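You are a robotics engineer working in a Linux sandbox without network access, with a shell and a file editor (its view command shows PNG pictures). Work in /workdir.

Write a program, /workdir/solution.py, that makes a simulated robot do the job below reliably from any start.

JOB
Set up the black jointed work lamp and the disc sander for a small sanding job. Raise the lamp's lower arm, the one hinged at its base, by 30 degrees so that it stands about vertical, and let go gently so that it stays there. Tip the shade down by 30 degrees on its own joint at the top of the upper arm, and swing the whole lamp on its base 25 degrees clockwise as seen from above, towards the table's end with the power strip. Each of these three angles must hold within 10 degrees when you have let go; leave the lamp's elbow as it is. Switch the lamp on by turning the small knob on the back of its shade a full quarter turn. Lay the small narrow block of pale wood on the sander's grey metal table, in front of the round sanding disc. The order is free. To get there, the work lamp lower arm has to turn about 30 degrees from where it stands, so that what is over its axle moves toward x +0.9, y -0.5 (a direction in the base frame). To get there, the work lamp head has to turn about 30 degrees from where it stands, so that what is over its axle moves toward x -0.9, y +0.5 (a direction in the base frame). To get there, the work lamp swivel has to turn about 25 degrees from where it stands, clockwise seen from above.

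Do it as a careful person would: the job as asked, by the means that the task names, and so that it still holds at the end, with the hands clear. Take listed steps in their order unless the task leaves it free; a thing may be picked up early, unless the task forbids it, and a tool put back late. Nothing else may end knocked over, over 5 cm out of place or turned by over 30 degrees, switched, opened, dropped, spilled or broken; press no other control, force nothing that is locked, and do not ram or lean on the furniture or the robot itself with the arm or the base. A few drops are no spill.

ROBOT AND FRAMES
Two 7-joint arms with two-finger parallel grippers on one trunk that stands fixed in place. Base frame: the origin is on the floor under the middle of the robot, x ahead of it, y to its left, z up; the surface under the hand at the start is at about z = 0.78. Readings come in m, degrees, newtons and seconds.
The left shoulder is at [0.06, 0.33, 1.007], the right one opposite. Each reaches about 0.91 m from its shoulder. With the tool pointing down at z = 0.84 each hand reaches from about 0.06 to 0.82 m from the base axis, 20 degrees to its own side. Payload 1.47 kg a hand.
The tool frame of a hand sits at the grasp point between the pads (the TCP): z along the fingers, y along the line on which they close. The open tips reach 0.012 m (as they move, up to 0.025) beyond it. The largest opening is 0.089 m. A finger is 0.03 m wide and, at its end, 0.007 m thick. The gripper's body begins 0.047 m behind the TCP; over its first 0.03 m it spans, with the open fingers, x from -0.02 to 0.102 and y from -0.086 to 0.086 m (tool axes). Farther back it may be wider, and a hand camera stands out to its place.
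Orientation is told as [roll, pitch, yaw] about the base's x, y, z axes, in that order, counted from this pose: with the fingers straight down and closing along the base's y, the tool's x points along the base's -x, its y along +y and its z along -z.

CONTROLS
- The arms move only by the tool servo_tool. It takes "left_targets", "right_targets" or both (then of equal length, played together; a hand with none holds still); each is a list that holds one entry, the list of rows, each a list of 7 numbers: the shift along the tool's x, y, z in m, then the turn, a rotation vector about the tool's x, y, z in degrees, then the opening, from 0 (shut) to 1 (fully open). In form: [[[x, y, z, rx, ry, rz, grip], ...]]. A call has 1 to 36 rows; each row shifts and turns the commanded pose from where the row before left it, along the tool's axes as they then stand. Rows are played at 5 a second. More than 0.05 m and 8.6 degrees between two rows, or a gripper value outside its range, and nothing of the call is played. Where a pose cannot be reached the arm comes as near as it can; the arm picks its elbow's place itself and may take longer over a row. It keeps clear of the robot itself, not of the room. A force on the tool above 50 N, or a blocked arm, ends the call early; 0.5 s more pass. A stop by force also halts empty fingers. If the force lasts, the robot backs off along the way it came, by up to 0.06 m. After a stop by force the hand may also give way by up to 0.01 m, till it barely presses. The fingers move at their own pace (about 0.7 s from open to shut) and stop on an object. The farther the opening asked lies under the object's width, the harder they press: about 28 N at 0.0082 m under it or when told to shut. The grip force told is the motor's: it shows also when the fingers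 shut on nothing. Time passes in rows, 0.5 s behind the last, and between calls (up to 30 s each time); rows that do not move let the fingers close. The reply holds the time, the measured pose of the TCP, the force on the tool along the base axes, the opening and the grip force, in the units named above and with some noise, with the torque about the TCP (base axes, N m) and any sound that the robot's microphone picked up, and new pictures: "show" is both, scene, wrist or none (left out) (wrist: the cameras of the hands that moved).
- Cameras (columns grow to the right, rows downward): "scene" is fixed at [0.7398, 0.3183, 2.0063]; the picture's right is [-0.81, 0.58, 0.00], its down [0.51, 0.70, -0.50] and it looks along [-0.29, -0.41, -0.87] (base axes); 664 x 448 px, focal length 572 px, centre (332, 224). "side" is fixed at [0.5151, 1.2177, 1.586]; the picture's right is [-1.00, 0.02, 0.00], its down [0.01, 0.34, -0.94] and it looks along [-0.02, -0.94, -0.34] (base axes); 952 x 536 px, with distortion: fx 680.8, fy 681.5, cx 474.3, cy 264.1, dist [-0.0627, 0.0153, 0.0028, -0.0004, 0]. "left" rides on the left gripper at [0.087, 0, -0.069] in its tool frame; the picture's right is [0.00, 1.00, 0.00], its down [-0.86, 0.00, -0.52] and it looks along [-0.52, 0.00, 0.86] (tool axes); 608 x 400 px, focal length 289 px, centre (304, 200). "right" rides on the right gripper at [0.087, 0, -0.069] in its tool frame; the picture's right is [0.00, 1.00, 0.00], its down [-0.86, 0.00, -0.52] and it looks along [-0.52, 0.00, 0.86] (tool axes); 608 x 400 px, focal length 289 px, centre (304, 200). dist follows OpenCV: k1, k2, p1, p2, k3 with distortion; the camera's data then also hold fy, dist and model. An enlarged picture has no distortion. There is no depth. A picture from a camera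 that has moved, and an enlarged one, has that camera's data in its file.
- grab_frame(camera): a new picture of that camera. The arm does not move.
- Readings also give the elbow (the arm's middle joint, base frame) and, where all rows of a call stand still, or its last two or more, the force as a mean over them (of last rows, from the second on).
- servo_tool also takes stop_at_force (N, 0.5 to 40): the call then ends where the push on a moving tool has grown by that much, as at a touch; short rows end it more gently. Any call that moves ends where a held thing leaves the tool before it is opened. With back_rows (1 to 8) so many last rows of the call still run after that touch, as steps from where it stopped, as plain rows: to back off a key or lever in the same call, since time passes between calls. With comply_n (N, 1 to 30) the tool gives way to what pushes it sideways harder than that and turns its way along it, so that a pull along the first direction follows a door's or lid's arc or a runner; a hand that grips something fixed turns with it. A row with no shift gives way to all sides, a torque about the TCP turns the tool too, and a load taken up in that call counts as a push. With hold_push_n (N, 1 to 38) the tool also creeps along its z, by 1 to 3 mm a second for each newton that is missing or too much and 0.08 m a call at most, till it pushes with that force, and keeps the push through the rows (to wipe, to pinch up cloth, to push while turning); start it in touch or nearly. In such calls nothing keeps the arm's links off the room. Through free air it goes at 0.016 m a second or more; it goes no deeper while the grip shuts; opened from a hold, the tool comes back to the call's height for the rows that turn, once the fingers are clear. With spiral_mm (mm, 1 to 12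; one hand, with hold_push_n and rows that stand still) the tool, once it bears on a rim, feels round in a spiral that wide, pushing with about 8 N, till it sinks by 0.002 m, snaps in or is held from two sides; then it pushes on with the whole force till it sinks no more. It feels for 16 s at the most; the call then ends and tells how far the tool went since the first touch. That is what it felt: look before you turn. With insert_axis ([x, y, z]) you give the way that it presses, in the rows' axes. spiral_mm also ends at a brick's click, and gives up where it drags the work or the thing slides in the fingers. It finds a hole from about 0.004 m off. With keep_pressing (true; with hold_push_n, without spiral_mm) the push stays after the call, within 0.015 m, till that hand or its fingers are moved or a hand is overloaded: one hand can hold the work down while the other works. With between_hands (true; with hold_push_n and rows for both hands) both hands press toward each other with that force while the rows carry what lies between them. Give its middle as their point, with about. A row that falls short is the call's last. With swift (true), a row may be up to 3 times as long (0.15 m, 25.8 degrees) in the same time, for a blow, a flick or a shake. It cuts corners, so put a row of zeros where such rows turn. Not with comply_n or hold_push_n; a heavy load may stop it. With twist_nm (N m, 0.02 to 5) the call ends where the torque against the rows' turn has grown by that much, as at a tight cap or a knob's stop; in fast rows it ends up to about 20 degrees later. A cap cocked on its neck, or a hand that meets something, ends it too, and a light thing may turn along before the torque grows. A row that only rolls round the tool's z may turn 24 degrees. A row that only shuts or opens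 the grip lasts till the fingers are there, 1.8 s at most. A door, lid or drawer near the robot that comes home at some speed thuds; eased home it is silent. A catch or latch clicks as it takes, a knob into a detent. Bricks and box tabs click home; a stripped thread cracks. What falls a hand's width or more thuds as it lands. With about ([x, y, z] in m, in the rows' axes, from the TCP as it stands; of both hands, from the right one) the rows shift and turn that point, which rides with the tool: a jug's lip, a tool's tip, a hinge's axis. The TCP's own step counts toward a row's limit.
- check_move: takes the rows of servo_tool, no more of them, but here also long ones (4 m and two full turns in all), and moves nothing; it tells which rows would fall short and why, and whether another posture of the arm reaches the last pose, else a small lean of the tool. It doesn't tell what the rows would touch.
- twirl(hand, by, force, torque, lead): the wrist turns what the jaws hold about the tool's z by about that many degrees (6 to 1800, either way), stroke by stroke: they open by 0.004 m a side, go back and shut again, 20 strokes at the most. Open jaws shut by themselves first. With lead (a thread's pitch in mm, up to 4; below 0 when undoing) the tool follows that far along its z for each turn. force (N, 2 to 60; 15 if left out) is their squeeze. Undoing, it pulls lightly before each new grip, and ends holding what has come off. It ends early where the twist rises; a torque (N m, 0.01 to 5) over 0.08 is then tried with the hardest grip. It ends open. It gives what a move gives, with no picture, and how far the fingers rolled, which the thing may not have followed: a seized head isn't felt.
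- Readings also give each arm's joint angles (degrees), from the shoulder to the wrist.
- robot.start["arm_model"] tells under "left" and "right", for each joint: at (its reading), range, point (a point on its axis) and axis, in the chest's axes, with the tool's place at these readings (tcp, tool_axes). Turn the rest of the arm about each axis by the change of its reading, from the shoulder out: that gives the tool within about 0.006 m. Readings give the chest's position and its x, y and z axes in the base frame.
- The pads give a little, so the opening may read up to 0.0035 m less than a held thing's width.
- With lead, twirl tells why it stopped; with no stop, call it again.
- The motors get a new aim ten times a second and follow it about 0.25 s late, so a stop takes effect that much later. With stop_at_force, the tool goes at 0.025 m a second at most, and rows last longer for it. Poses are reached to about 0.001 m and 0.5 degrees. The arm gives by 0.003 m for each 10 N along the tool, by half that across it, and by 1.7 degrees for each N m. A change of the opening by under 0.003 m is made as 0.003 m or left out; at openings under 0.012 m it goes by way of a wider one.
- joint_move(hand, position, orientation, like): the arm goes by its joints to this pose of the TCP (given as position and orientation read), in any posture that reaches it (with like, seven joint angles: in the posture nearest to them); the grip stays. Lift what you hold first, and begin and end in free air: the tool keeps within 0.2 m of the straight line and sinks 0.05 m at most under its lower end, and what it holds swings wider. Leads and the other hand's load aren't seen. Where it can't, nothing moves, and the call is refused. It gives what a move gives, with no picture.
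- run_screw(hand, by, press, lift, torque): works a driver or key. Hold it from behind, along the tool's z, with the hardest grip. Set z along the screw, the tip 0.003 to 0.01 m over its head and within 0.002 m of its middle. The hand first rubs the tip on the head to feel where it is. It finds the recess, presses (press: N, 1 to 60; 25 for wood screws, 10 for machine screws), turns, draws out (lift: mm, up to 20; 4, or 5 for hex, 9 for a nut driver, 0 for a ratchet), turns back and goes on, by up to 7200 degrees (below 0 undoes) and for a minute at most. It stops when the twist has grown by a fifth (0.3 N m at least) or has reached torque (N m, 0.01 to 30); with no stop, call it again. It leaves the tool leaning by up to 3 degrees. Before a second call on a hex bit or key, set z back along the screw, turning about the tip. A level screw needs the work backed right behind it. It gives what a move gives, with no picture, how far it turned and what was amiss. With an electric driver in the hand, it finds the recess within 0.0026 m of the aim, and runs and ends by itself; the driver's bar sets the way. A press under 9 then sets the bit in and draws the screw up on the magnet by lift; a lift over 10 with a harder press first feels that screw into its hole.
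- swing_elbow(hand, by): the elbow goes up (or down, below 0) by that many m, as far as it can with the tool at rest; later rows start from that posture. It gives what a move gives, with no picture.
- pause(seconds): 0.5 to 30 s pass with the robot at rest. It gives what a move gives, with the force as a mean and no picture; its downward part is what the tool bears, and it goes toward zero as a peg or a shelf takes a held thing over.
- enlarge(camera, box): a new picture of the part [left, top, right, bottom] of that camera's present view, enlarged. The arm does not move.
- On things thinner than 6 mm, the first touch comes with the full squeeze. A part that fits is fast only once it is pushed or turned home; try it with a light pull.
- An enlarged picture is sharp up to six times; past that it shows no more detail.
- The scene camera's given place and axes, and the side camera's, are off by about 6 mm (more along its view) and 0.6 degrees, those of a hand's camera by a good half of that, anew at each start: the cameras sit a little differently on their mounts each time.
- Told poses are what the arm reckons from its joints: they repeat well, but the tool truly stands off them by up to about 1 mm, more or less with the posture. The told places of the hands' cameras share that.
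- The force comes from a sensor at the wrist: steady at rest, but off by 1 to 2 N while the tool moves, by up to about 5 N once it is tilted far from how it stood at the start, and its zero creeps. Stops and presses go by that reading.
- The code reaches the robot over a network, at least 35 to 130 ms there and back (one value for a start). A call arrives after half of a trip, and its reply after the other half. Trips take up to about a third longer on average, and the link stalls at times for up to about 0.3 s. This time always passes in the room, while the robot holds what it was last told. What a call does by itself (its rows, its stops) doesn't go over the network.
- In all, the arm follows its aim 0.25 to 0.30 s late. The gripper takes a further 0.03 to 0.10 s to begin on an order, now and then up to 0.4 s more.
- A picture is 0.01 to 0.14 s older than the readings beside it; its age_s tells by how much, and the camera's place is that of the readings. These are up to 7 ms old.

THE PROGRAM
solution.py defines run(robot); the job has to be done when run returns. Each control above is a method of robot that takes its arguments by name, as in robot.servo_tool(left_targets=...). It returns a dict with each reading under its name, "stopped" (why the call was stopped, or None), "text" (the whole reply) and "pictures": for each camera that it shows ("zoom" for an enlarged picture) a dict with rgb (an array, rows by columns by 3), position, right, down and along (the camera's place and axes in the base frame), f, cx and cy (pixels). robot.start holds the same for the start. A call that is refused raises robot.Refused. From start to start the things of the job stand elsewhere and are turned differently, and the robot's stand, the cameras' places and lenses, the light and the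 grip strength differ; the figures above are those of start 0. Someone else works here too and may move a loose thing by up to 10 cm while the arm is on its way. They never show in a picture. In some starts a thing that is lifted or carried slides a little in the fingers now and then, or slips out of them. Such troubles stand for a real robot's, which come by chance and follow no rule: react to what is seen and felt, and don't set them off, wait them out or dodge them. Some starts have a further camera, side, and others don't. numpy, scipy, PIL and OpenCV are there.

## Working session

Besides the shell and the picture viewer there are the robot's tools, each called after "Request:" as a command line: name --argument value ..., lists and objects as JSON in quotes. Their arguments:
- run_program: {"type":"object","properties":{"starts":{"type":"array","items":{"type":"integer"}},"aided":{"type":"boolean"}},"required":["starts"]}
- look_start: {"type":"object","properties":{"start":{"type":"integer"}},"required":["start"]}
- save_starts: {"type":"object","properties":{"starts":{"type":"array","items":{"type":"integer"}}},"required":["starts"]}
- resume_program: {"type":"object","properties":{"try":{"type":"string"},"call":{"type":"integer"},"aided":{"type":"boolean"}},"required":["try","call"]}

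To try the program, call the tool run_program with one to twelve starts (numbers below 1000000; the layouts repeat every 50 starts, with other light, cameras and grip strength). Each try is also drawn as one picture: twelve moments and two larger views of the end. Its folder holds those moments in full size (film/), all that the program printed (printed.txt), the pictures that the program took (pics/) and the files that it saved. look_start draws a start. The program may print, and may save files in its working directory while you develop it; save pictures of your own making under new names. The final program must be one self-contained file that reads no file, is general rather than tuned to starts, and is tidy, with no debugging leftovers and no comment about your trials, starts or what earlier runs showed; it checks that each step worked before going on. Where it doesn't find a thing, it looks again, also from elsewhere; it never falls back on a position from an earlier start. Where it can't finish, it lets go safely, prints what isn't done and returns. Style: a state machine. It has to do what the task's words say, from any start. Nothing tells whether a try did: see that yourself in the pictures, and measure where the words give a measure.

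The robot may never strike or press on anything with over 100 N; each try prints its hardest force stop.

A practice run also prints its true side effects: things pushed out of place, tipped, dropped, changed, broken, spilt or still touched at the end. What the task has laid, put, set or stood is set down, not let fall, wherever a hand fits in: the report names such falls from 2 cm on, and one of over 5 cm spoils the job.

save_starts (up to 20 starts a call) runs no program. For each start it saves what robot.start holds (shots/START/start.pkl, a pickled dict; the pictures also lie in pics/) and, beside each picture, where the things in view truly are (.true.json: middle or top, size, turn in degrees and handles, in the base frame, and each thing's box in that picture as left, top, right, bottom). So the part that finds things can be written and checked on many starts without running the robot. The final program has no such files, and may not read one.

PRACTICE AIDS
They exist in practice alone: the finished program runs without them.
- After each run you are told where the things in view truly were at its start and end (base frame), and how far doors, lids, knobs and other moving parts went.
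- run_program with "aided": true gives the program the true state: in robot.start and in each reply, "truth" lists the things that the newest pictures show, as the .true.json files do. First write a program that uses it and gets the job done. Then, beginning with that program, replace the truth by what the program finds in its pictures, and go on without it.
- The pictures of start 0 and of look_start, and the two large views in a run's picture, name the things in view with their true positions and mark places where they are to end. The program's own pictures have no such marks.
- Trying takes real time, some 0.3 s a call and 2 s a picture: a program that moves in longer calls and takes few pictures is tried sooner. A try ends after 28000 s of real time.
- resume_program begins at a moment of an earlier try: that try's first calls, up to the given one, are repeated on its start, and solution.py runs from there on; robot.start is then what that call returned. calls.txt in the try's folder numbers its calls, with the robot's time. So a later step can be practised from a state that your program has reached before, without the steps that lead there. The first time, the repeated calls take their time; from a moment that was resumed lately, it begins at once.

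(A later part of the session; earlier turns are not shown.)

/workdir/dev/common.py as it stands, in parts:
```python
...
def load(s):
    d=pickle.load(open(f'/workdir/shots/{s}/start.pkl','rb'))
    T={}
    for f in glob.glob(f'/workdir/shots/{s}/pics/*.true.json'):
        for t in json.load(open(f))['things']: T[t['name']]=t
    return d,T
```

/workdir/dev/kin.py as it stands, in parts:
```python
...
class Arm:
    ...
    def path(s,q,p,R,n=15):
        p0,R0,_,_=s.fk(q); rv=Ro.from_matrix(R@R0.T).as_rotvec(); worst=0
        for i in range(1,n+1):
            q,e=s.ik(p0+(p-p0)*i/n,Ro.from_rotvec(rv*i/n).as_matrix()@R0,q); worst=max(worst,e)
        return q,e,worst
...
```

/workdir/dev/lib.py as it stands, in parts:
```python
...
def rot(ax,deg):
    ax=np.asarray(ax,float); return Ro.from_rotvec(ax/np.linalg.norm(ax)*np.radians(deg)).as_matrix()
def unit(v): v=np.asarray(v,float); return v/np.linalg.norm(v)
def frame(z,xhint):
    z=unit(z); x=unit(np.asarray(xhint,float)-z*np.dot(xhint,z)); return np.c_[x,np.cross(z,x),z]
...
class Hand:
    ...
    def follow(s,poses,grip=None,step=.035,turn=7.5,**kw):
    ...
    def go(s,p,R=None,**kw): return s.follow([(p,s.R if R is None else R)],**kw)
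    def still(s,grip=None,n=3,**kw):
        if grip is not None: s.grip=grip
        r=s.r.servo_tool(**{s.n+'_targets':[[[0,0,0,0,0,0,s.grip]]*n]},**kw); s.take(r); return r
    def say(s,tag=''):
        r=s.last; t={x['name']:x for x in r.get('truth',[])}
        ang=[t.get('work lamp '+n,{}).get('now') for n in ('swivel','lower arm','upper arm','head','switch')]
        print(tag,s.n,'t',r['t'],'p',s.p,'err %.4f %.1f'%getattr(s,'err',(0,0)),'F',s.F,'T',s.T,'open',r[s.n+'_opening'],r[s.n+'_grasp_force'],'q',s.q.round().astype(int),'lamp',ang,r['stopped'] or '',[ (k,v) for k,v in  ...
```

Request:
run_program --starts '[0]' --aided true

```text
start 0: the program ran to its end; ended at 40 s after 26 calls; force stops 0; side effects: none; picture: runs/003_start0/film.png
truly, at the start (base frame, m): work lamp lower arm middle [0.778, -0.126, 0.997], turned to 0.0 degrees (shut -35.0, open 10.0); work lamp head middle [0.471, 0.056, 1.24], turned to 0.0 degrees (shut -40.0, open 40.0); work lamp swivel middle [0.865, -0.19, 0.824], turned to 22.0 degrees (shut -46.0, open 40.0); work lamp switch middle [0.47, 0.122, 1.29], turned to 0.0 degrees (shut 0.0, open 90.0); wood scrap middle [0.512, -0.256, 0.793], turned 86.0 degrees; disc sander table middle [0.434, 0.148, 0.859], turned to 0.0 degrees (shut 0.0, open 22.0); disc sander disc middle [0.503, 0.16, 0.913], turned to 0.0 degrees (shut 0.0, open 360.0); work lamp upper arm middle [0.616, -0.033, 1.224], turned to 0.0 degrees (shut -40.0, open 15.0); power strip switch middle [0.415, 0.528, 0.838], turned to 36.0 degrees (shut 0.0, open 36.0)
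truly, at the end (base frame, m): work lamp lower arm middle [0.778, -0.126, 0.997], turned to 0.0 degrees (shut -35.0, open 10.0); work lamp head middle [0.471, 0.056, 1.24], turned to 0.0 degrees (shut -40.0, open 40.0); work lamp swivel middle [0.865, -0.19, 0.824], turned to 22.0 degrees (shut -46.0, open 40.0); work lamp switch middle [0.47, 0.122, 1.29], turned to 0.0 degrees (shut 0.0, open 90.0); wood scrap middle [0.512, -0.256, 0.793], turned 86.0 degrees; disc sander table middle [0.434, 0.148, 0.859], turned to 0.0 degrees (shut 0.0, open 22.0); belt cleaning block middle [0.4, -0.214, 0.8], turned -180.0 degrees; work lamp upper arm middle [0.616, -0.033, 1.224], turned to 0.0 degrees (shut -40.0, open 15.0); disc sander switch middle [0.452, -0.075, 0.83], turned to -0.0 degrees (shut 0.0, open 36.0); disc sander disc middle [0.503, 0.16, 0.913], turned to 0.0 degrees (shut 0.0, open 360.0); maple coaster blank middle [0.6, -0.3, 0.788], turned -180.0 degrees; power strip switch middle [0.415, 0.528, 0.838], turned to 36.0 degrees (shut 0.0, open 36.0)
truly, parts that move: work lamp lower arm turns from -35 (shut) to 10 (open) degrees: 0 at the start, 0 to 0 on the way, 0 at the end; work lamp head turns from -40 (shut) to 40 (open) degrees: 0 at the start, 0 to 0 on the way, 0 at the end; work lamp swivel turns from -46 (shut) to 40 (open) degrees: 22 at the start, 22 to 22 on the way, 22 at the end; work lamp switch turns from 0 (shut) to 90 (open) degrees: 0 at the start, 0 to 0 on the way, 0 at the end; disc sander table turns from 0 (shut) to 22 (open) degrees: 0 at the start, 0 to 0 on the way, 0 at the end; disc sander disc turns from 0 (shut) to 360 (open) degrees: 0 at the start, 0 to 0 on the way, 0 at the end; work lamp upper arm turns from -40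 (shut) to 15 (open) degrees: 0 at the start, 0 to 0 on the way, 0 at the end; power strip switch turns from 0 (shut) to 36 (open) degrees: 36 at the start, 36 to 36 on the way, 36 at the end
ight_position: [0.327, -0.3298, 1.2292]
right_orientation: [0.0, 0.0, 0.0]
right_ft_force: [0.0, -0.3, -0.3]
right_wrist_torque: [0.04, 0.0, 0.0]
right_opening: 0.0888
right_grasp_force: 0.0
right_joint angles: [65.1, -41.8, -29.8, 98.8, -21.9, 117.2, -148.4]
right_elbow: [0.016, -0.487, 1.256]
left joints allow a turn about the tool's z of: [50.0, -340.0]
chest position: [0.0001, 0.0001, 1.007]
chest axes: [[1.0, -0.0001, 0.0], [0.0001, 1.0, 0.0], [0.0, 0.0, 1.0]]
near left t 3.5 p [0.4715 0.171  1.3285] err 0.0004 0.2 F [0.2 0.5 0. ] T [-0.05  0.01 -0.02] open 0.0888 0.0 q [ 116  -55  -53   79  -16   89 -129] lamp [22.0, 0.0, 0.0, 0.0, 0.0]  []
near90 left t 6.9 p [0.4719 0.1713 1.3284] err 0.0004 0.5 F [0.6 0.4 0. ] T [-0.04  0.04 -0.07] open 0.0888 0.0 q [102 -38 -64  80   8  88 -55] lamp [22.0, 0.0, 0.0, 0.0, 0.0]  []
v1 left t 12.9 p [0.3211 0.2754 1.3049] err 0.0007 0.3 F [ 0.4 -0.1  0. ] T [ 0.    0.03 -0.03] open 0.0888 0.0 q [  97  -75  -17  110  -40  101 -167] lamp [22.0, 0.0, 0.0, 0.0, 0.0]  []
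v2 left t 15.1 p [0.4457 0.3312 1.2062] err 0.0506 5.5 F [ 0.2  0.4 -0.3] T [-0.06  0.   -0.03] open 0.0888 0.0 q [ 163 -106   19  109  -88  148 -175] lamp [22.0, 0.0, 0.0, 0.0, 0.0]  []
v3 left t 17.6 p [0.2857 0.1508 1.1494] err 0.0020 0.2 F [ 0.3  0.1 -0.3] T [-0.03 -0.02 -0.02] open 0.0888 0.1 q [ 160 -107   -5  164  -93  134 -113] lamp [22.0, 0.0, 0.0, 0.0, 0.0]  []
turned right t 25.2 p [ 0.3269 -0.33    1.2291] err 0.0004 0.1 F [ 0.  -0.1 -0.1] T [0.04 0.   0.01] open 0.0888 0.2 q [ 19 -31 -10 100  -6 111 -22] lamp [22.0, 0.0, 0.0, 0.0, 0.0]  []
r1 right t 29.0 p [ 0.4107 -0.4737  1.187 ] err 0.0010 0.2 F [0.  0.9 0.4] T [-0.05 -0.02 -0.07] open 0.0888 0.0 q [ 45 -93 -72 138  22  51 -84] lamp [22.0, 0.0, None, 0.0, 0.0]  []
r2 right t 31.4 p [ 0.6017 -0.3633  1.07  ] err 0.0009 0.5 F [-0.3  0.6  0. ] T [-0.03 -0.04 -0.09] open 0.0888 0.1 q [ 79 -87 -82 135  17  14 -99] lamp [22.0, 0.0, 0.0, 0.0, 0.0]  []
r3 right t 34.2 p [ 0.432  -0.2362  1.3177] err 0.0022 0.4 F [0.1 0.9 0.5] T [-0.1  -0.01 -0.04] open 0.0888 0.0 q [ 66 -72 -41 139  28  26 -64] lamp [22.0, 0.0, 0.0, 0.0, 0.0]  []
r4 right t 36.8 p [ 0.5726 -0.2731  1.0702] err 0.0006 0.4 F [ 0.   0.2 -0.5] T [-0.03 -0.1  -0.02] open 0.0888 0.0 q [102 -90 -81 156   3 -57 -90] lamp [22.0, 0.0, 0.0, 0.0, 0.0]  []
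r5 right t 39.9 p [ 0.3662 -0.2836  1.1376] err 0.0016 0.6 F [0.  0.1 0.2] T [-0.05 -0.03 -0.03] open 0.0888 0.0 q [  49  -72  -92  168 -101  -36   13] lamp [22.0, 0.0, 0.0, 0.0, 0.0]  []
```

```bash
cd /workdir; cat > dev/mont.py <<'E'
import cv2,sys,numpy as np,os
def mont(ims,out,cols=3,W=608,labels=None):
    H=int(W*ims[0].shape[0]/ims[0].shape[1]); o=[]
    for i,im in enumerate(ims):
        im=cv2.resize(im,(W,H),interpolation=cv2.INTER_AREA if im.shape[1]>W else cv2.INTER_CUBIC)
        if labels: cv2.putText(im,str(labels[i]),(4,18),0,.6,(0,0,255),2)
        o.append(im)
    while len(o)%cols: o.append(o[0]*0)
    cv2.imwrite(out,np.vstack([np.hstack(o[i:i+cols]) for i in range(0,len(o),cols)]))
if __name__=='__main__':
    fs=sys.argv[3:]
    mont([cv2.imread(f) for f in fs],'/workdir/dev/a.jpg',int(sys.argv[1]),int(sys.argv[2]),['/'.join(f.split('/')[-3::2])[:-4] for f in fs])
E
python3 dev/mont.py 3 608 $(ls runs/003_start0/pics/*.png | grep -v 000_)
```

```text
(no output)
```

View /workdir/dev/a.jpg

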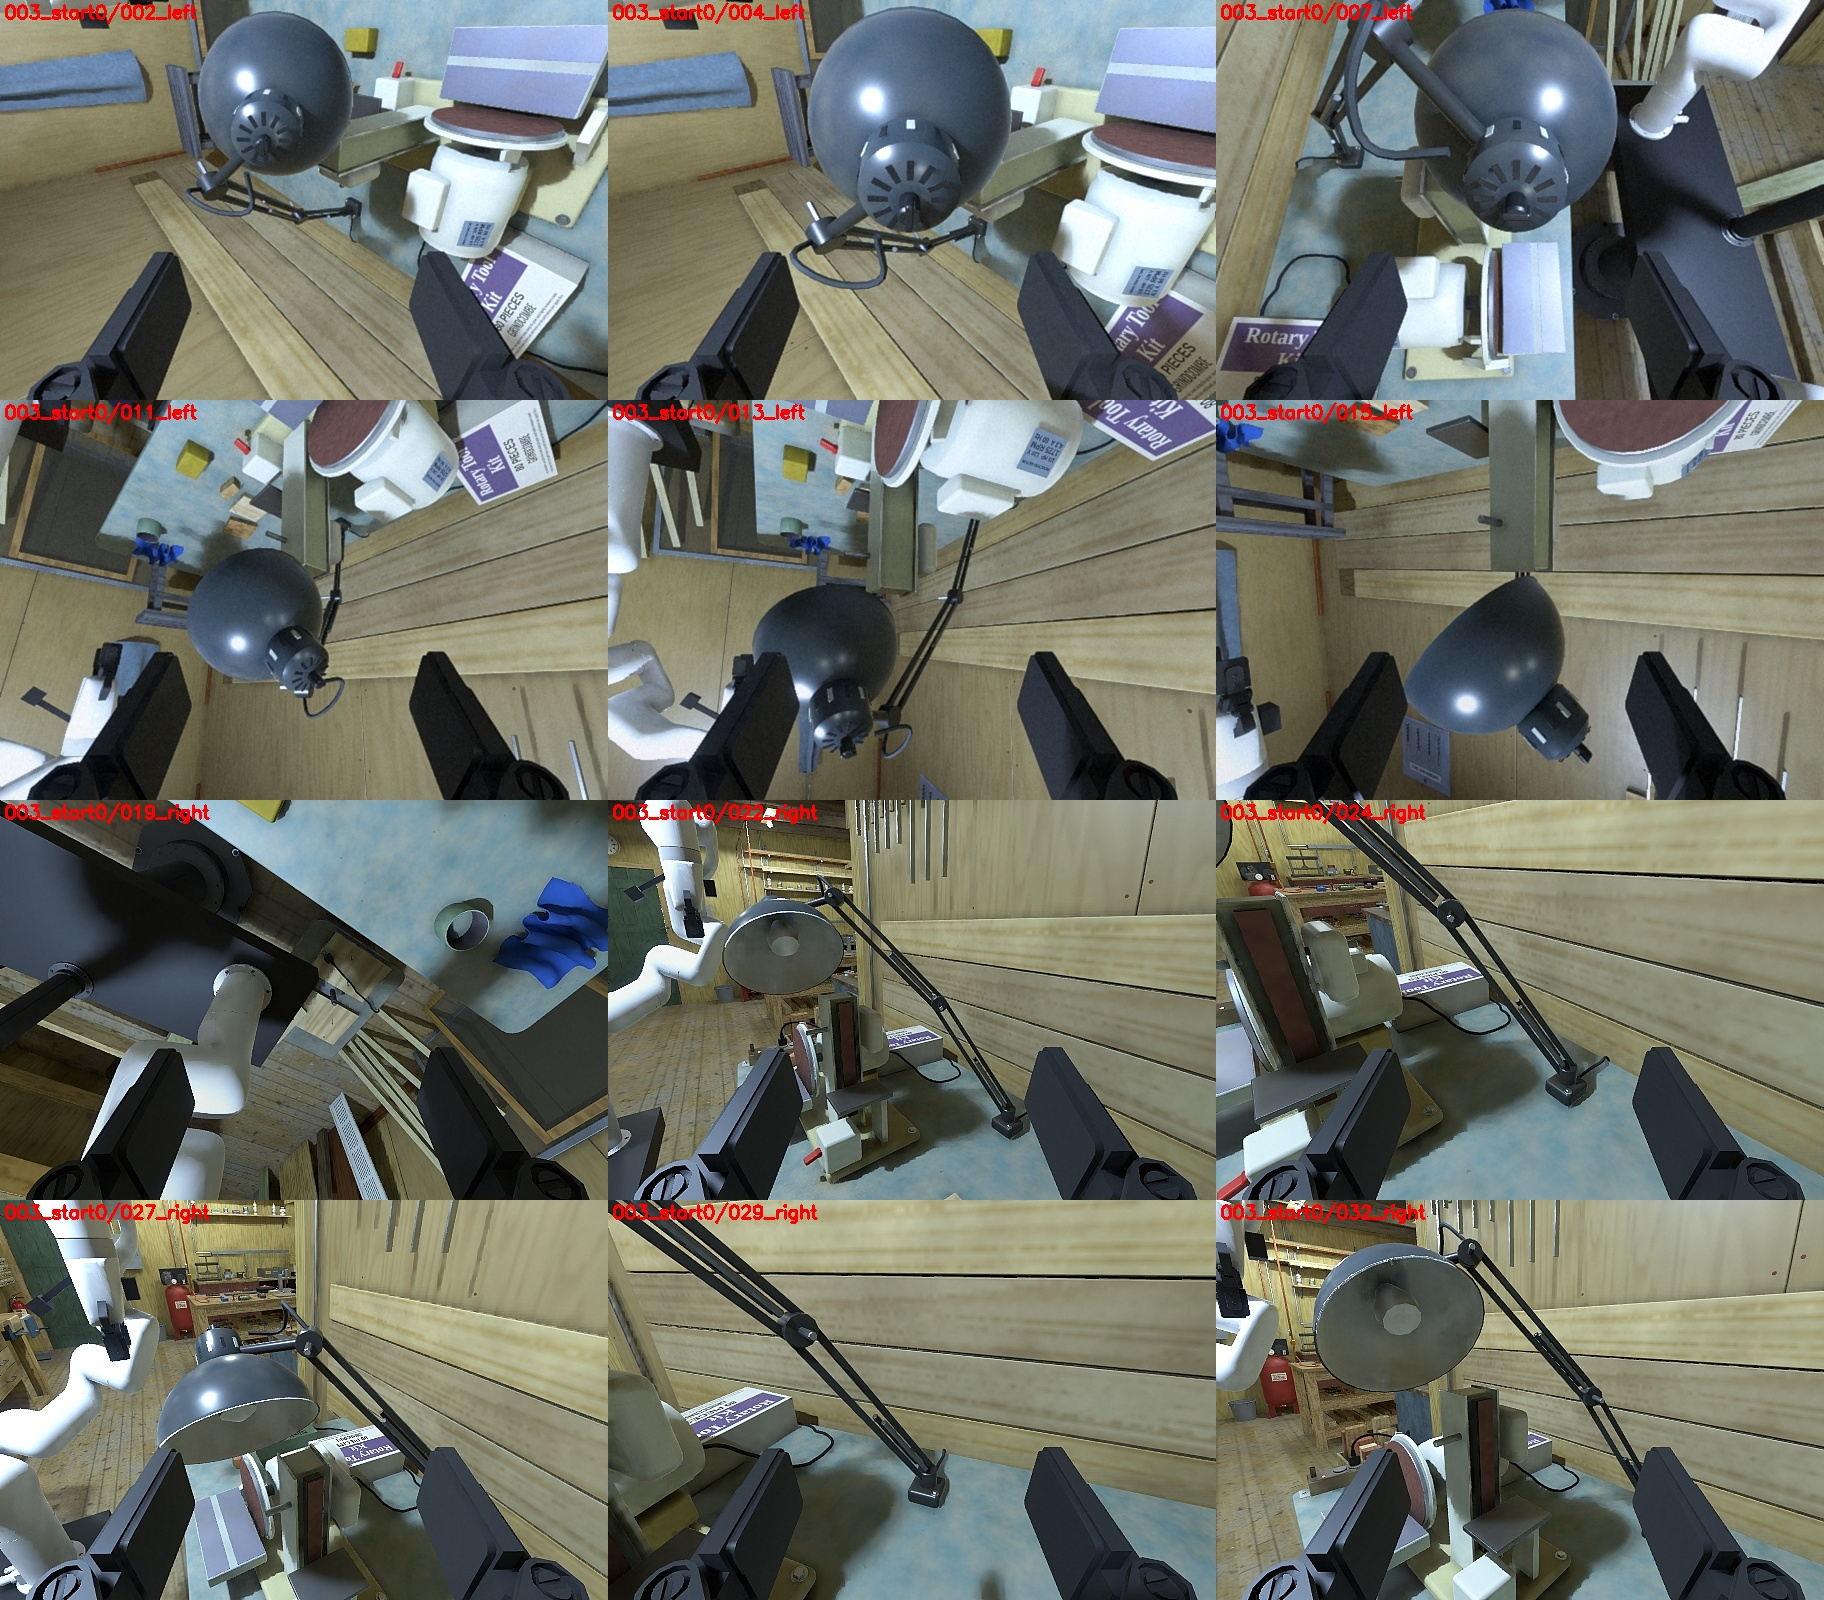

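```bash
cd /workdir; cat >> dev/lib.py <<'E'
def truth(robot):
    r=robot.grab_frame(camera='scene'); T={x['name']:x for x in r['truth']}
    print('   TRUE',[T.get('work lamp '+n,{}).get('now') for n in ('swivel','lower arm','upper arm','head','switch')])
    return T
E
cat > dev/e2.py <<'E'
def run(robot):
    L=Hand(robot,'left'); R=Hand(robot,'right')
    T={x['name']:x for x in robot.start['truth']}
    k=np.array(T['work lamp switch']['pivot']); n=-unit(T['work lamp switch']['axis'])
    Rk=frame(-n,[-1,0,0])@rot(Z,-90 if k[1]<.15 else -180)
    L.follow([(k+n*.13+[0,.05,0],Rk),(k+n*.08,Rk)],grip=.45); L.say('pre')
    L.go(k+n*.03,Rk,stop_at_force=4,show='wrist'); L.say('at')
    L.still(grip=0,n=5,show='wrist'); L.say('shut')
    p=L.p.copy()
    for a in range(10,121,10):
        L.go(p,Rk@rot(Z,a)); L.still(show='wrist' if a%30==0 else 'none'); L.say(a); print('   twist',L.T@-n)
    L.still(grip=.45,n=4); L.go(k+n*.08,show='both'); L.say('off')
    truth(robot)
E
cat dev/lib.py dev/e2.py > solution.py
```

```text
(no output)
```

Request:
run_program --starts '[0,1]' --aided true

```text
start 0: the program ran to its end; ended at 42 s after 30 calls; force stops 0; side effects: none; picture: runs/004_start0/film.png
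truly, at the start (base frame, m): work lamp lower arm middle [0.778, -0.126, 0.997], turned to 0.0 degrees (shut -35.0, open 10.0); work lamp head middle [0.471, 0.056, 1.24], turned to 0.0 degrees (shut -40.0, open 40.0); work lamp swivel middle [0.865, -0.19, 0.824], turned to 22.0 degrees (shut -46.0, open 40.0); work lamp switch middle [0.47, 0.122, 1.29], turned to 0.0 degrees (shut 0.0, open 90.0); wood scrap middle [0.512, -0.256, 0.793], turned 86.0 degrees; disc sander table middle [0.434, 0.148, 0.859], turned to 0.0 degrees (shut 0.0, open 22.0); disc sander disc middle [0.503, 0.16, 0.913], turned to 0.0 degrees (shut 0.0, open 360.0); work lamp upper arm middle [0.616, -0.033, 1.224], turned to 0.0 degrees (shut -40.0, open 15.0); power strip switch middle [0.415, 0.528, 0.838], turned to 36.0 degrees (shut 0.0, open 36.0)
truly, at the end (base frame, m): work lamp lower arm middle [0.779, -0.127, 0.998], turned to -0.2 degrees (shut -35.0, open 10.0); work lamp head middle [0.472, 0.053, 1.241], turned to 0.9 degrees (shut -40.0, open 40.0); work lamp swivel middle [0.865, -0.19, 0.824], turned to 22.2 degrees (shut -46.0, open 40.0); work lamp switch middle [0.472, 0.12, 1.291], turned to 90.0 degrees (shut 0.0, open 90.0); wood scrap middle [0.512, -0.256, 0.793], turned 86.0 degrees; disc sander table middle [0.434, 0.148, 0.859], turned to 0.0 degrees (shut 0.0, open 22.0); work lamp upper arm middle [0.618, -0.035, 1.225], turned to -0.1 degrees (shut -40.0, open 15.0); disc sander disc middle [0.503, 0.16, 0.913], turned to 0.0 degrees (shut 0.0, open 360.0)
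truly, parts that move: work lamp lower arm turns from -35 (shut) to 10 (open) degrees: 0 at the start, -0.2 to 0 on the way, -0.2 at the end; work lamp head turns from -40 (shut) to 40 (open) degrees: 0 at the start, 0 to 1.2 on the way, 0.9 at the end; work lamp swivel turns from -46 (shut) to 40 (open) degrees: 22 at the start, 21.9 to 22.2 on the way, 22.2 at the end; work lamp switch turns from 0 (shut) to 90 (open) degrees: 0 at the start, 0 to 90 on the way, 90 at the end; disc sander table turns from 0 (shut) to 22 (open) degrees: 0 at the start, 0 to 0 on the way, 0 at the end; disc sander disc turns from 0 (shut) to 360 (open) degrees: 0 at the start, 0 to 0 on the way, 0 at the end; work lamp upper arm turns from -40 (shut) to 15 (open) degrees: 0 at the start, -0.1 to 0 on the way, -0.1 at the end; power strip switch turns from 0 (shut) to 36 (open) degrees: 36 at the start, 36 to 36 on the way, 36 at the end
1 -64  87  18  83 -82] lamp [21.9, 0.0, 0.0, 0.1, 19.9]  []
   twist 0.014244942464985024
30 left t 15.7 p [0.4702 0.1368 1.3032] err 0.0008 0.2 F [-5.1  5.   0. ] T [ 0.04  0.17 -0.19] open 0.016 27.6 q [ 96 -33 -63  87  15  82 -90] lamp [22.0, -0.0, -0.0, 0.1, 29.8]  []
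   twist -0.016050639397166243
40 left t 18.1 p [0.4705 0.1374 1.3033] err 0.0007 0.4 F [-4.3  3.8 -0.1] T [ 0.19  0.21 -0.25] open 0.016 27.9 q [ 98 -34 -63  87  13  82 -98] lamp [22.0, -0.0, -0.0, 0.1, 39.3]  []
   twist -0.014545891953681889
50 left t 20.3 p [0.4704 0.1373 1.3034] err 0.0007 0.1 F [-6.   5.6 -0.1] T [ 0.26  0.23 -0.3 ] open 0.016 27.8 q [  99  -37  -62   87   10   81 -106] lamp [21.9, -0.1, -0.0, 0.1, 49.7]  []
   twist -0.0012037979547875068
60 left t 22.7 p [0.4706 0.1371 1.3037] err 0.0007 0.3 F [-5.3  4.5  0.1] T [ 0.17  0.11 -0.15] open 0.016 27.4 q [ 101  -39  -62   88    8   80 -114] lamp [22.0, -0.1, -0.1, 0.2, 59.3]  []
   twist 0.0021066464208780574
70 left t 25.2 p [0.4711 0.1369 1.3042] err 0.0006 0.3 F [-5.9  5.7  0.9] T [ 0.26  0.23 -0.27] open 0.016 27.6 q [ 103  -41  -61   87    5   80 -123] lamp [22.0, -0.2, -0.1, 0.3, 69.8]  []
   twist -0.019862666253993227
80 left t 27.5 p [0.4711 0.1371 1.3038] err 0.0007 0.4 F [-6.2  5.5  0.9] T [ 0.    0.14 -0.22] open 0.016 27.9 q [ 104  -43  -60   88    2   80 -131] lamp [21.9, -0.2, -0.1, 0.4, 79.1]  []
   twist 0.027286086975182564
90 left t 29.8 p [0.4713 0.1373 1.3036] err 0.0006 0.2 F [-6.2  5.9  1.7] T [-0.06  0.11 -0.16] open 0.016 28.4 q [ 106  -45  -60   88    0   80 -139] lamp [21.9, -0.2, -0.1, 0.5, 89.5]  []
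   twist 0.015248107427307903
100 left t 32.2 p [0.4719 0.1366 1.3018] err 0.0017 0.6 F [-3.9  4.1  0.2] T [0.12 0.3  0.04] open 0.0164 28.1 q [ 108  -47  -59   88   -3   80 -147] lamp [22.0, -0.2, -0.1, 1.1, 90.0]  []
   twist -0.2632304861135261
110 left t 35.3 p [0.4726 0.1355 1.3024] err 0.0024 0.4 F [ 0.3  1.3 -2.5] T [0.16 0.22 0.05] open 0.0168 28.6 q [ 110  -49  -58   88   -6   80 -156] lamp [22.2, -0.2, -0.1, 1.1, 90.0]  []
   twist -0.2080564131857672
120 left t 37.6 p [0.4717 0.1358 1.3026] err 0.0016 0.3 F [ 3.3 -1.4 -2.6] T [0.08 0.11 0.06] open 0.0164 27.8 q [ 112  -52  -57   88  -10   80 -163] lamp [22.2, -0.2, -0.1, 0.9, 90.0]  []
   twist -0.1257968862752903
off left t 41.7 p [0.4716 0.1776 1.3362] err 0.0028 0.0 F [0.5 0.2 0. ] T [-0.03  0.03 -0.06] open 0.04 0.1 q [ 113  -50  -56   77   -9   90 -163] lamp [22.2, -0.2, -0.1, 0.9, 90.0]  []
   TRUE [22.2, -0.2, -0.1, 0.9, 90.0]

start 1: the program ran to its end; ended at 44 s after 30 calls; force stops 0; side effects: none; picture: runs/004_start1/film.png
truly, at the start (base frame, m): work lamp lower arm middle [0.778, -0.076, 0.997], turned to 0.0 degrees (shut -35.0, open 10.0); work lamp head middle [0.471, 0.106, 1.24], turned to 0.0 degrees (shut -40.0, open 40.0); work lamp swivel middle [0.865, -0.14, 0.824], turned to 22.0 degrees (shut -46.0, open 40.0); work lamp switch middle [0.47, 0.172, 1.29], turned to 0.0 degrees (shut 0.0, open 90.0); wood scrap middle [0.463, -0.407, 0.793], turned 134.0 degrees; disc sander table middle [0.434, 0.198, 0.859], turned to 0.0 degrees (shut 0.0, open 22.0); disc sander disc middle [0.503, 0.21, 0.913], turned to 0.0 degrees (shut 0.0, open 360.0); work lamp upper arm middle [0.616, 0.017, 1.224], turned to 0.0 degrees (shut -40.0, open 15.0)
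truly, at the end (base frame, m): work lamp lower arm middle [0.778, -0.077, 0.997], turned to 0.0 degrees (shut -35.0, open 10.0); work lamp head middle [0.47, 0.106, 1.24], turned to -0.2 degrees (shut -40.0, open 40.0); work lamp swivel middle [0.865, -0.14, 0.824], turned to 22.1 degrees (shut -46.0, open 40.0); work lamp switch middle [0.47, 0.172, 1.29], turned to 90.0 degrees (shut 0.0, open 90.0); wood scrap middle [0.463, -0.407, 0.793], turned 134.0 degrees; disc sander table middle [0.434, 0.198, 0.859], turned to 0.0 degrees (shut 0.0, open 22.0); work lamp upper arm middle [0.616, 0.017, 1.224], turned to 0.0 degrees (shut -40.0, open 15.0); disc sander disc middle [0.503, 0.21, 0.913], turned to 0.0 degrees (shut 0.0, open 360.0)
truly, parts that move: work lamp lower arm turns from -35 (shut) to 10 (open) degrees: 0 at the start, 0 to 0 on the way, 0 at the end; work lamp head turns from -40 (shut) to 40 (open) degrees: 0 at the start, -0.3 to 0 on the way, -0.2 at the end; work lamp swivel turns from -46 (shut) to 40 (open) degrees: 22 at the start, 22 to 22.3 on the way, 22.1 at the end; work lamp switch turns from 0 (shut) to 90 (open) degrees: 0 at the start, 0 to 90 on the way, 90 at the end; disc sander table turns from 0 (shut) to 22 (open) degrees: 0 at the start, 0 to 0 on the way, 0 at the end; disc sander disc turns from 0 (shut) to 360 (open) degrees: 0 at the start, 0 to 0 on the way, 0 at the end; work lamp upper arm turns from -40 (shut) to 15 (open) degrees: 0 at the start, 0 to 0 on the way, 0 at the end
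1, -0.0, -0.0, -0.2, 19.9]  []
   twist -0.012138296044106961
30 left t 19.6 p [0.4698 0.1878 1.3035] err 0.0004 0.3 F [ 0.8  0.8 -0.7] T [ 0.1   0.07 -0.08] open 0.0124 27.9 q [  95   12 -118   81   65  116  -30] lamp [22.1, -0.0, -0.0, -0.2, 29.4]  []
   twist -0.00802531969858312
40 left t 21.9 p [0.4698 0.1879 1.3032] err 0.0002 0.2 F [-0.1  0.6 -0.5] T [ 0.04  0.02 -0.03] open 0.0124 28.1 q [  96   12 -118   81   65  116  -41] lamp [22.1, -0.0, -0.0, -0.2, 39.8]  []
   twist 0.0018056969321811965
50 left t 24.1 p [0.4696 0.1877 1.3029] err 0.0002 0.2 F [-1.4  2.5 -0.4] T [ 0.01  0.07 -0.09] open 0.0124 28.0 q [  96   12 -119   81   65  116  -51] lamp [22.2, -0.0, -0.0, -0.2, 49.5]  []
   twist 0.0009028484660905857
60 left t 26.3 p [0.4701 0.188  1.303 ] err 0.0005 0.2 F [ 0.   1.9 -0.4] T [-0.04  0.15 -0.19] open 0.0124 27.5 q [  99   10 -119   81   63  115  -60] lamp [22.1, -0.0, -0.0, -0.2, 59.3]  []
   twist 0.0020063299246457695
70 left t 28.6 p [0.4695 0.1869 1.3033] err 0.0009 0.1 F [ 0.7  0.8 -0.6] T [-0.1   0.13 -0.22] open 0.0124 28.3 q [  99   11 -120   81   64  115  -70] lamp [22.3, -0.0, -0.0, -0.2, 69.5]  []
   twist 0.03812026856826976
80 left t 30.8 p [0.4699 0.1875 1.3027] err 0.0004 0.4 F [ 2.3 -1.3 -0.8] T [-0.09  0.   -0.11] open 0.0124 28.1 q [ 100   11 -120   81   64  115  -80] lamp [22.2, -0.0, -0.0, -0.2, 79.6]  []
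   twist 0.07112439582869283
90 left t 33.3 p [0.4702 0.1876 1.3029] err 0.0004 0.1 F [ 2.2 -1.3 -0.4] T [-0.06  0.05 -0.1 ] open 0.0124 28.0 q [ 100   10 -120   81   63  115  -90] lamp [22.2, 0.0, -0.0, -0.2, 89.3]  []
   twist 0.024878491065607647
100 left t 35.5 p [0.4703 0.1877 1.3031] err 0.0006 0.6 F [ 2.5  0.3 -0.2] T [0.05 0.17 0.1 ] open 0.0129 27.8 q [ 100   10 -120   81   63  115  -99] lamp [22.1, 0.0, -0.0, -0.3, 90.0]  []
   twist -0.1967206491115186
110 left t 37.8 p [0.4698 0.1876 1.3033] err 0.0006 0.5 F [ 2.1 -1.2 -0.3] T [-0.09  0.12  0.01] open 0.0129 27.9 q [ 100   10 -121   81   63  115 -110] lamp [22.1, 0.0, 0.0, -0.2, 90.0]  []
   twist -0.09740731784155253
120 left t 40.0 p [0.4702 0.1881 1.3031] err 0.0005 0.3 F [ 3.1 -0.3 -0.7] T [-0.17  0.1  -0.02] open 0.0129 28.0 q [ 101   10 -120   81   62  114 -120] lamp [22.1, 0.0, 0.0, -0.2, 90.0]  []
   twist -0.0606914802205348
off left t 43.9 p [0.4722 0.226  1.3339] err 0.0006 0.1 F [ 0.7  0.7 -0.6] T [-0.12  0.06 -0.08] open 0.04 0.1 q [ 101   -3 -113   70   53  114 -113] lamp [22.1, 0.0, 0.0, -0.2, 90.0]  []
   TRUE [22.1, 0.0, 0.0, -0.2, 90.0]
```

```bash
cd /workdir; head -8 runs/004_start1/printed.txt | cut -c1-230; grep -h -i -E "sound|click" runs/004_start*/printed.txt | head; python3 dev/mont.py 4 480 $(ls runs/004_start0/pics/*.png | grep -v 000_ | sed -n '1p;2p;5p;7p;8p;9p') $(ls runs/004_start1/pics/*.png | grep -v 000_| sed -n '1p;2p;5p;7p;8p;9p')
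```

```text
pre left t 3.2 p [0.4006 0.3227 1.2961] err 0.1257 88.8 F [0.5 0.3 0. ] T [-0.03  0.06 -0.01] open 0.04 0.2 q [ 144  -36 -106   25    2  152  -56] lamp [22.0, 0.0, 0.0, 0.0, 0.0]  []
at left t 10.0 p [0.4702 0.1877 1.3036] err 0.0012 0.4 F [ 1.   0.6 -0.5] T [-0.11  0.08 -0.12] open 0.04 0.0 q [  94   13 -117   81   66  117   -1] lamp [22.0, 0.0, 0.0, 0.0, 0.0]  []
shut left t 12.0 p [0.4698 0.1877 1.3031] err 0.0012 0.4 F [-0.4  1.7 -0.6] T [ 0.08  0.08 -0.15] open 0.0124 28.4 q [  94   12 -117   81   66  117   -1] lamp [22.1, -0.0, 0.0, -0.1, 0.0]  []
10 left t 15.1 p [0.4697 0.1876 1.3035] err 0.0003 0.2 F [ 0.9  1.1 -0.5] T [-0.1   0.08 -0.08] open 0.0124 28.1 q [  94   12 -117   80   65  117  -10] lamp [22.1, -0.0, -0.0, -0.2, 9.6]  []
   twist -0.009831016630764315
20 left t 17.3 p [0.4696 0.1877 1.3035] err 0.0003 0.2 F [ 0.2  1.1 -0.5] T [ 0.09  0.02 -0.01] open 0.0124 27.7 q [  95   12 -118   81   65  117  -21] lamp [22.1, -0.0, -0.0, -0.2, 19.9]  []
   twist -0.012138296044106961
30 left t 19.6 p [0.4698 0.1878 1.3035] err 0.0004 0.3 F [ 0.8  0.8 -0.7] T [ 0.1   0.07 -0.08] open 0.0124 27.9 q [  95   12 -118   81   65  116  -30] lamp [22.1, -0.0, -0.0, -0.2, 29.4]  []
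```

View /workdir/dev/a.jpg

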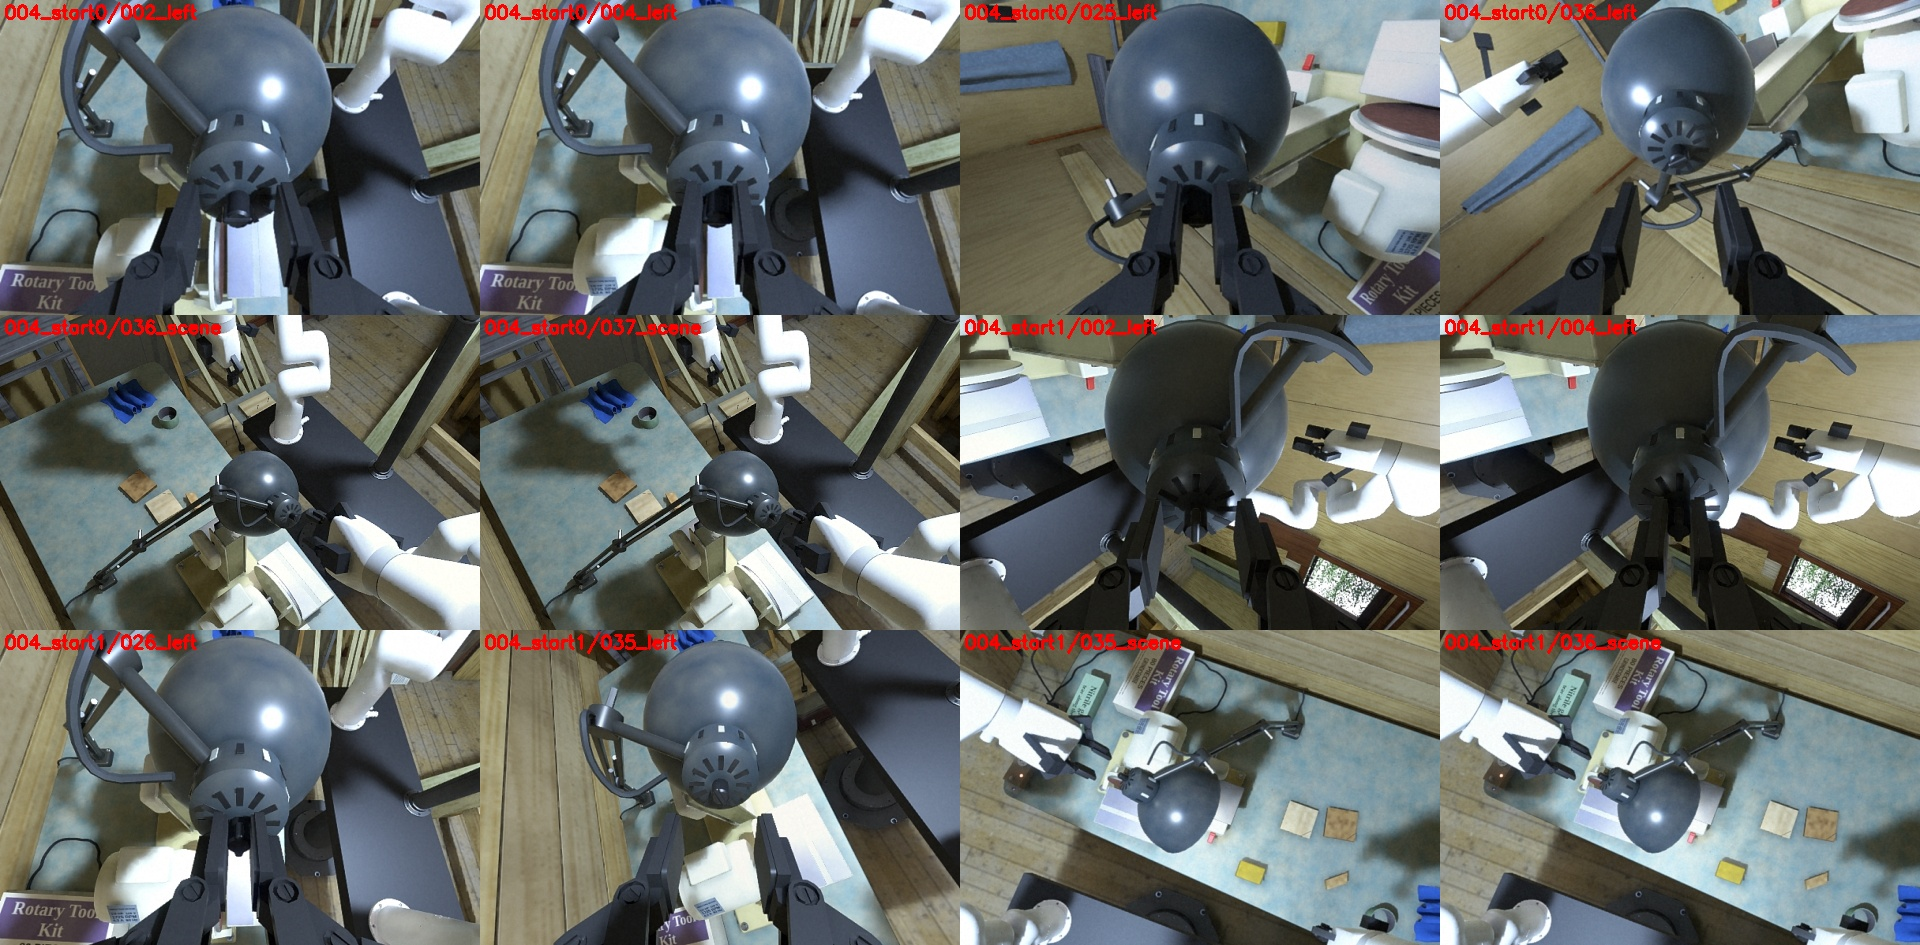

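```bash
cd /workdir; cat > dev/ov.py <<'E'
import sys,json,glob,cv2,numpy as np
sys.path.insert(0,'/workdir/dev')
from kin import rot,unit
def loadpic(f):
    c=json.load(open(f[:-4]+'.json')); c={k:(np.array(v) if isinstance(v,list) else v) for k,v in c.items()}
    c['rgb']=cv2.imread(f)[...,::-1].copy(); return c
def proj(c,P):
    d=np.asarray(P)-c['position']; z=d@c['along']
    return np.stack([c['cx']+c['f']*(d@c['right'])/z,c['cy']+c['f']*(d@c['down'])/z],-1)
def ray(c,px): return unit(c['along']+c['right']*(px[0]-c['cx'])/c['f']+c['down']*(px[1]-c['cy'])/c['f'])
def tri(obs):
    A=np.zeros((3,3));b=np.zeros(3)
    for c,px in obs:
        r=ray(c,px); M=np.eye(3)-np.outer(r,r); A+=M; b+=M@c['position']
    return np.linalg.solve(A,b)
E
python3 - <<'E'
import sys; sys.path.insert(0,'/workdir/dev')
from ov import *
from mont import mont
ims=[]
B=np.array([.865,-.19,.78]);RL=rot([0,0,1],148.6)
pts=np.array([[0,0,0],[0,0,.05],[.1637,-.0149,.306],[.3608,0,.515],[.4956,-.0537,.504]])
n=unit([.381,-.681,.62]); pts=np.vstack([pts]+[pts[-1]-n*h for h in (.05,.1,.15)])
for f,box in [('003_start0/pics/029_right',(170,100,370,320)),('003_start0/pics/015_left',(180,160,400,380)),('003_start0/pics/027_right',(150,80,350,280))]:
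    c=loadpic(f'/workdir/runs/{f}.png'); im=c['rgb'][...,::-1]
    x0,y0,x1,y1=box; S=3
    im=cv2.resize(im[y0:y1,x0:x1],None,fx=S,fy=S,interpolation=cv2.INTER_CUBIC)
    im=(255*(im/255.)**.7).astype(np.uint8)
    for p in proj(c,pts@RL.T+B): cv2.circle(im,tuple(((p-[x0,y0])*S).astype(int)),3,(0,0,255),-1)
    ims.append(np.pad(im,((0,660-im.shape[0]),(0,0),(0,0))))
cv2.imwrite('/workdir/dev/a.jpg',np.hstack(ims))
E
```

```text
(no output)
```

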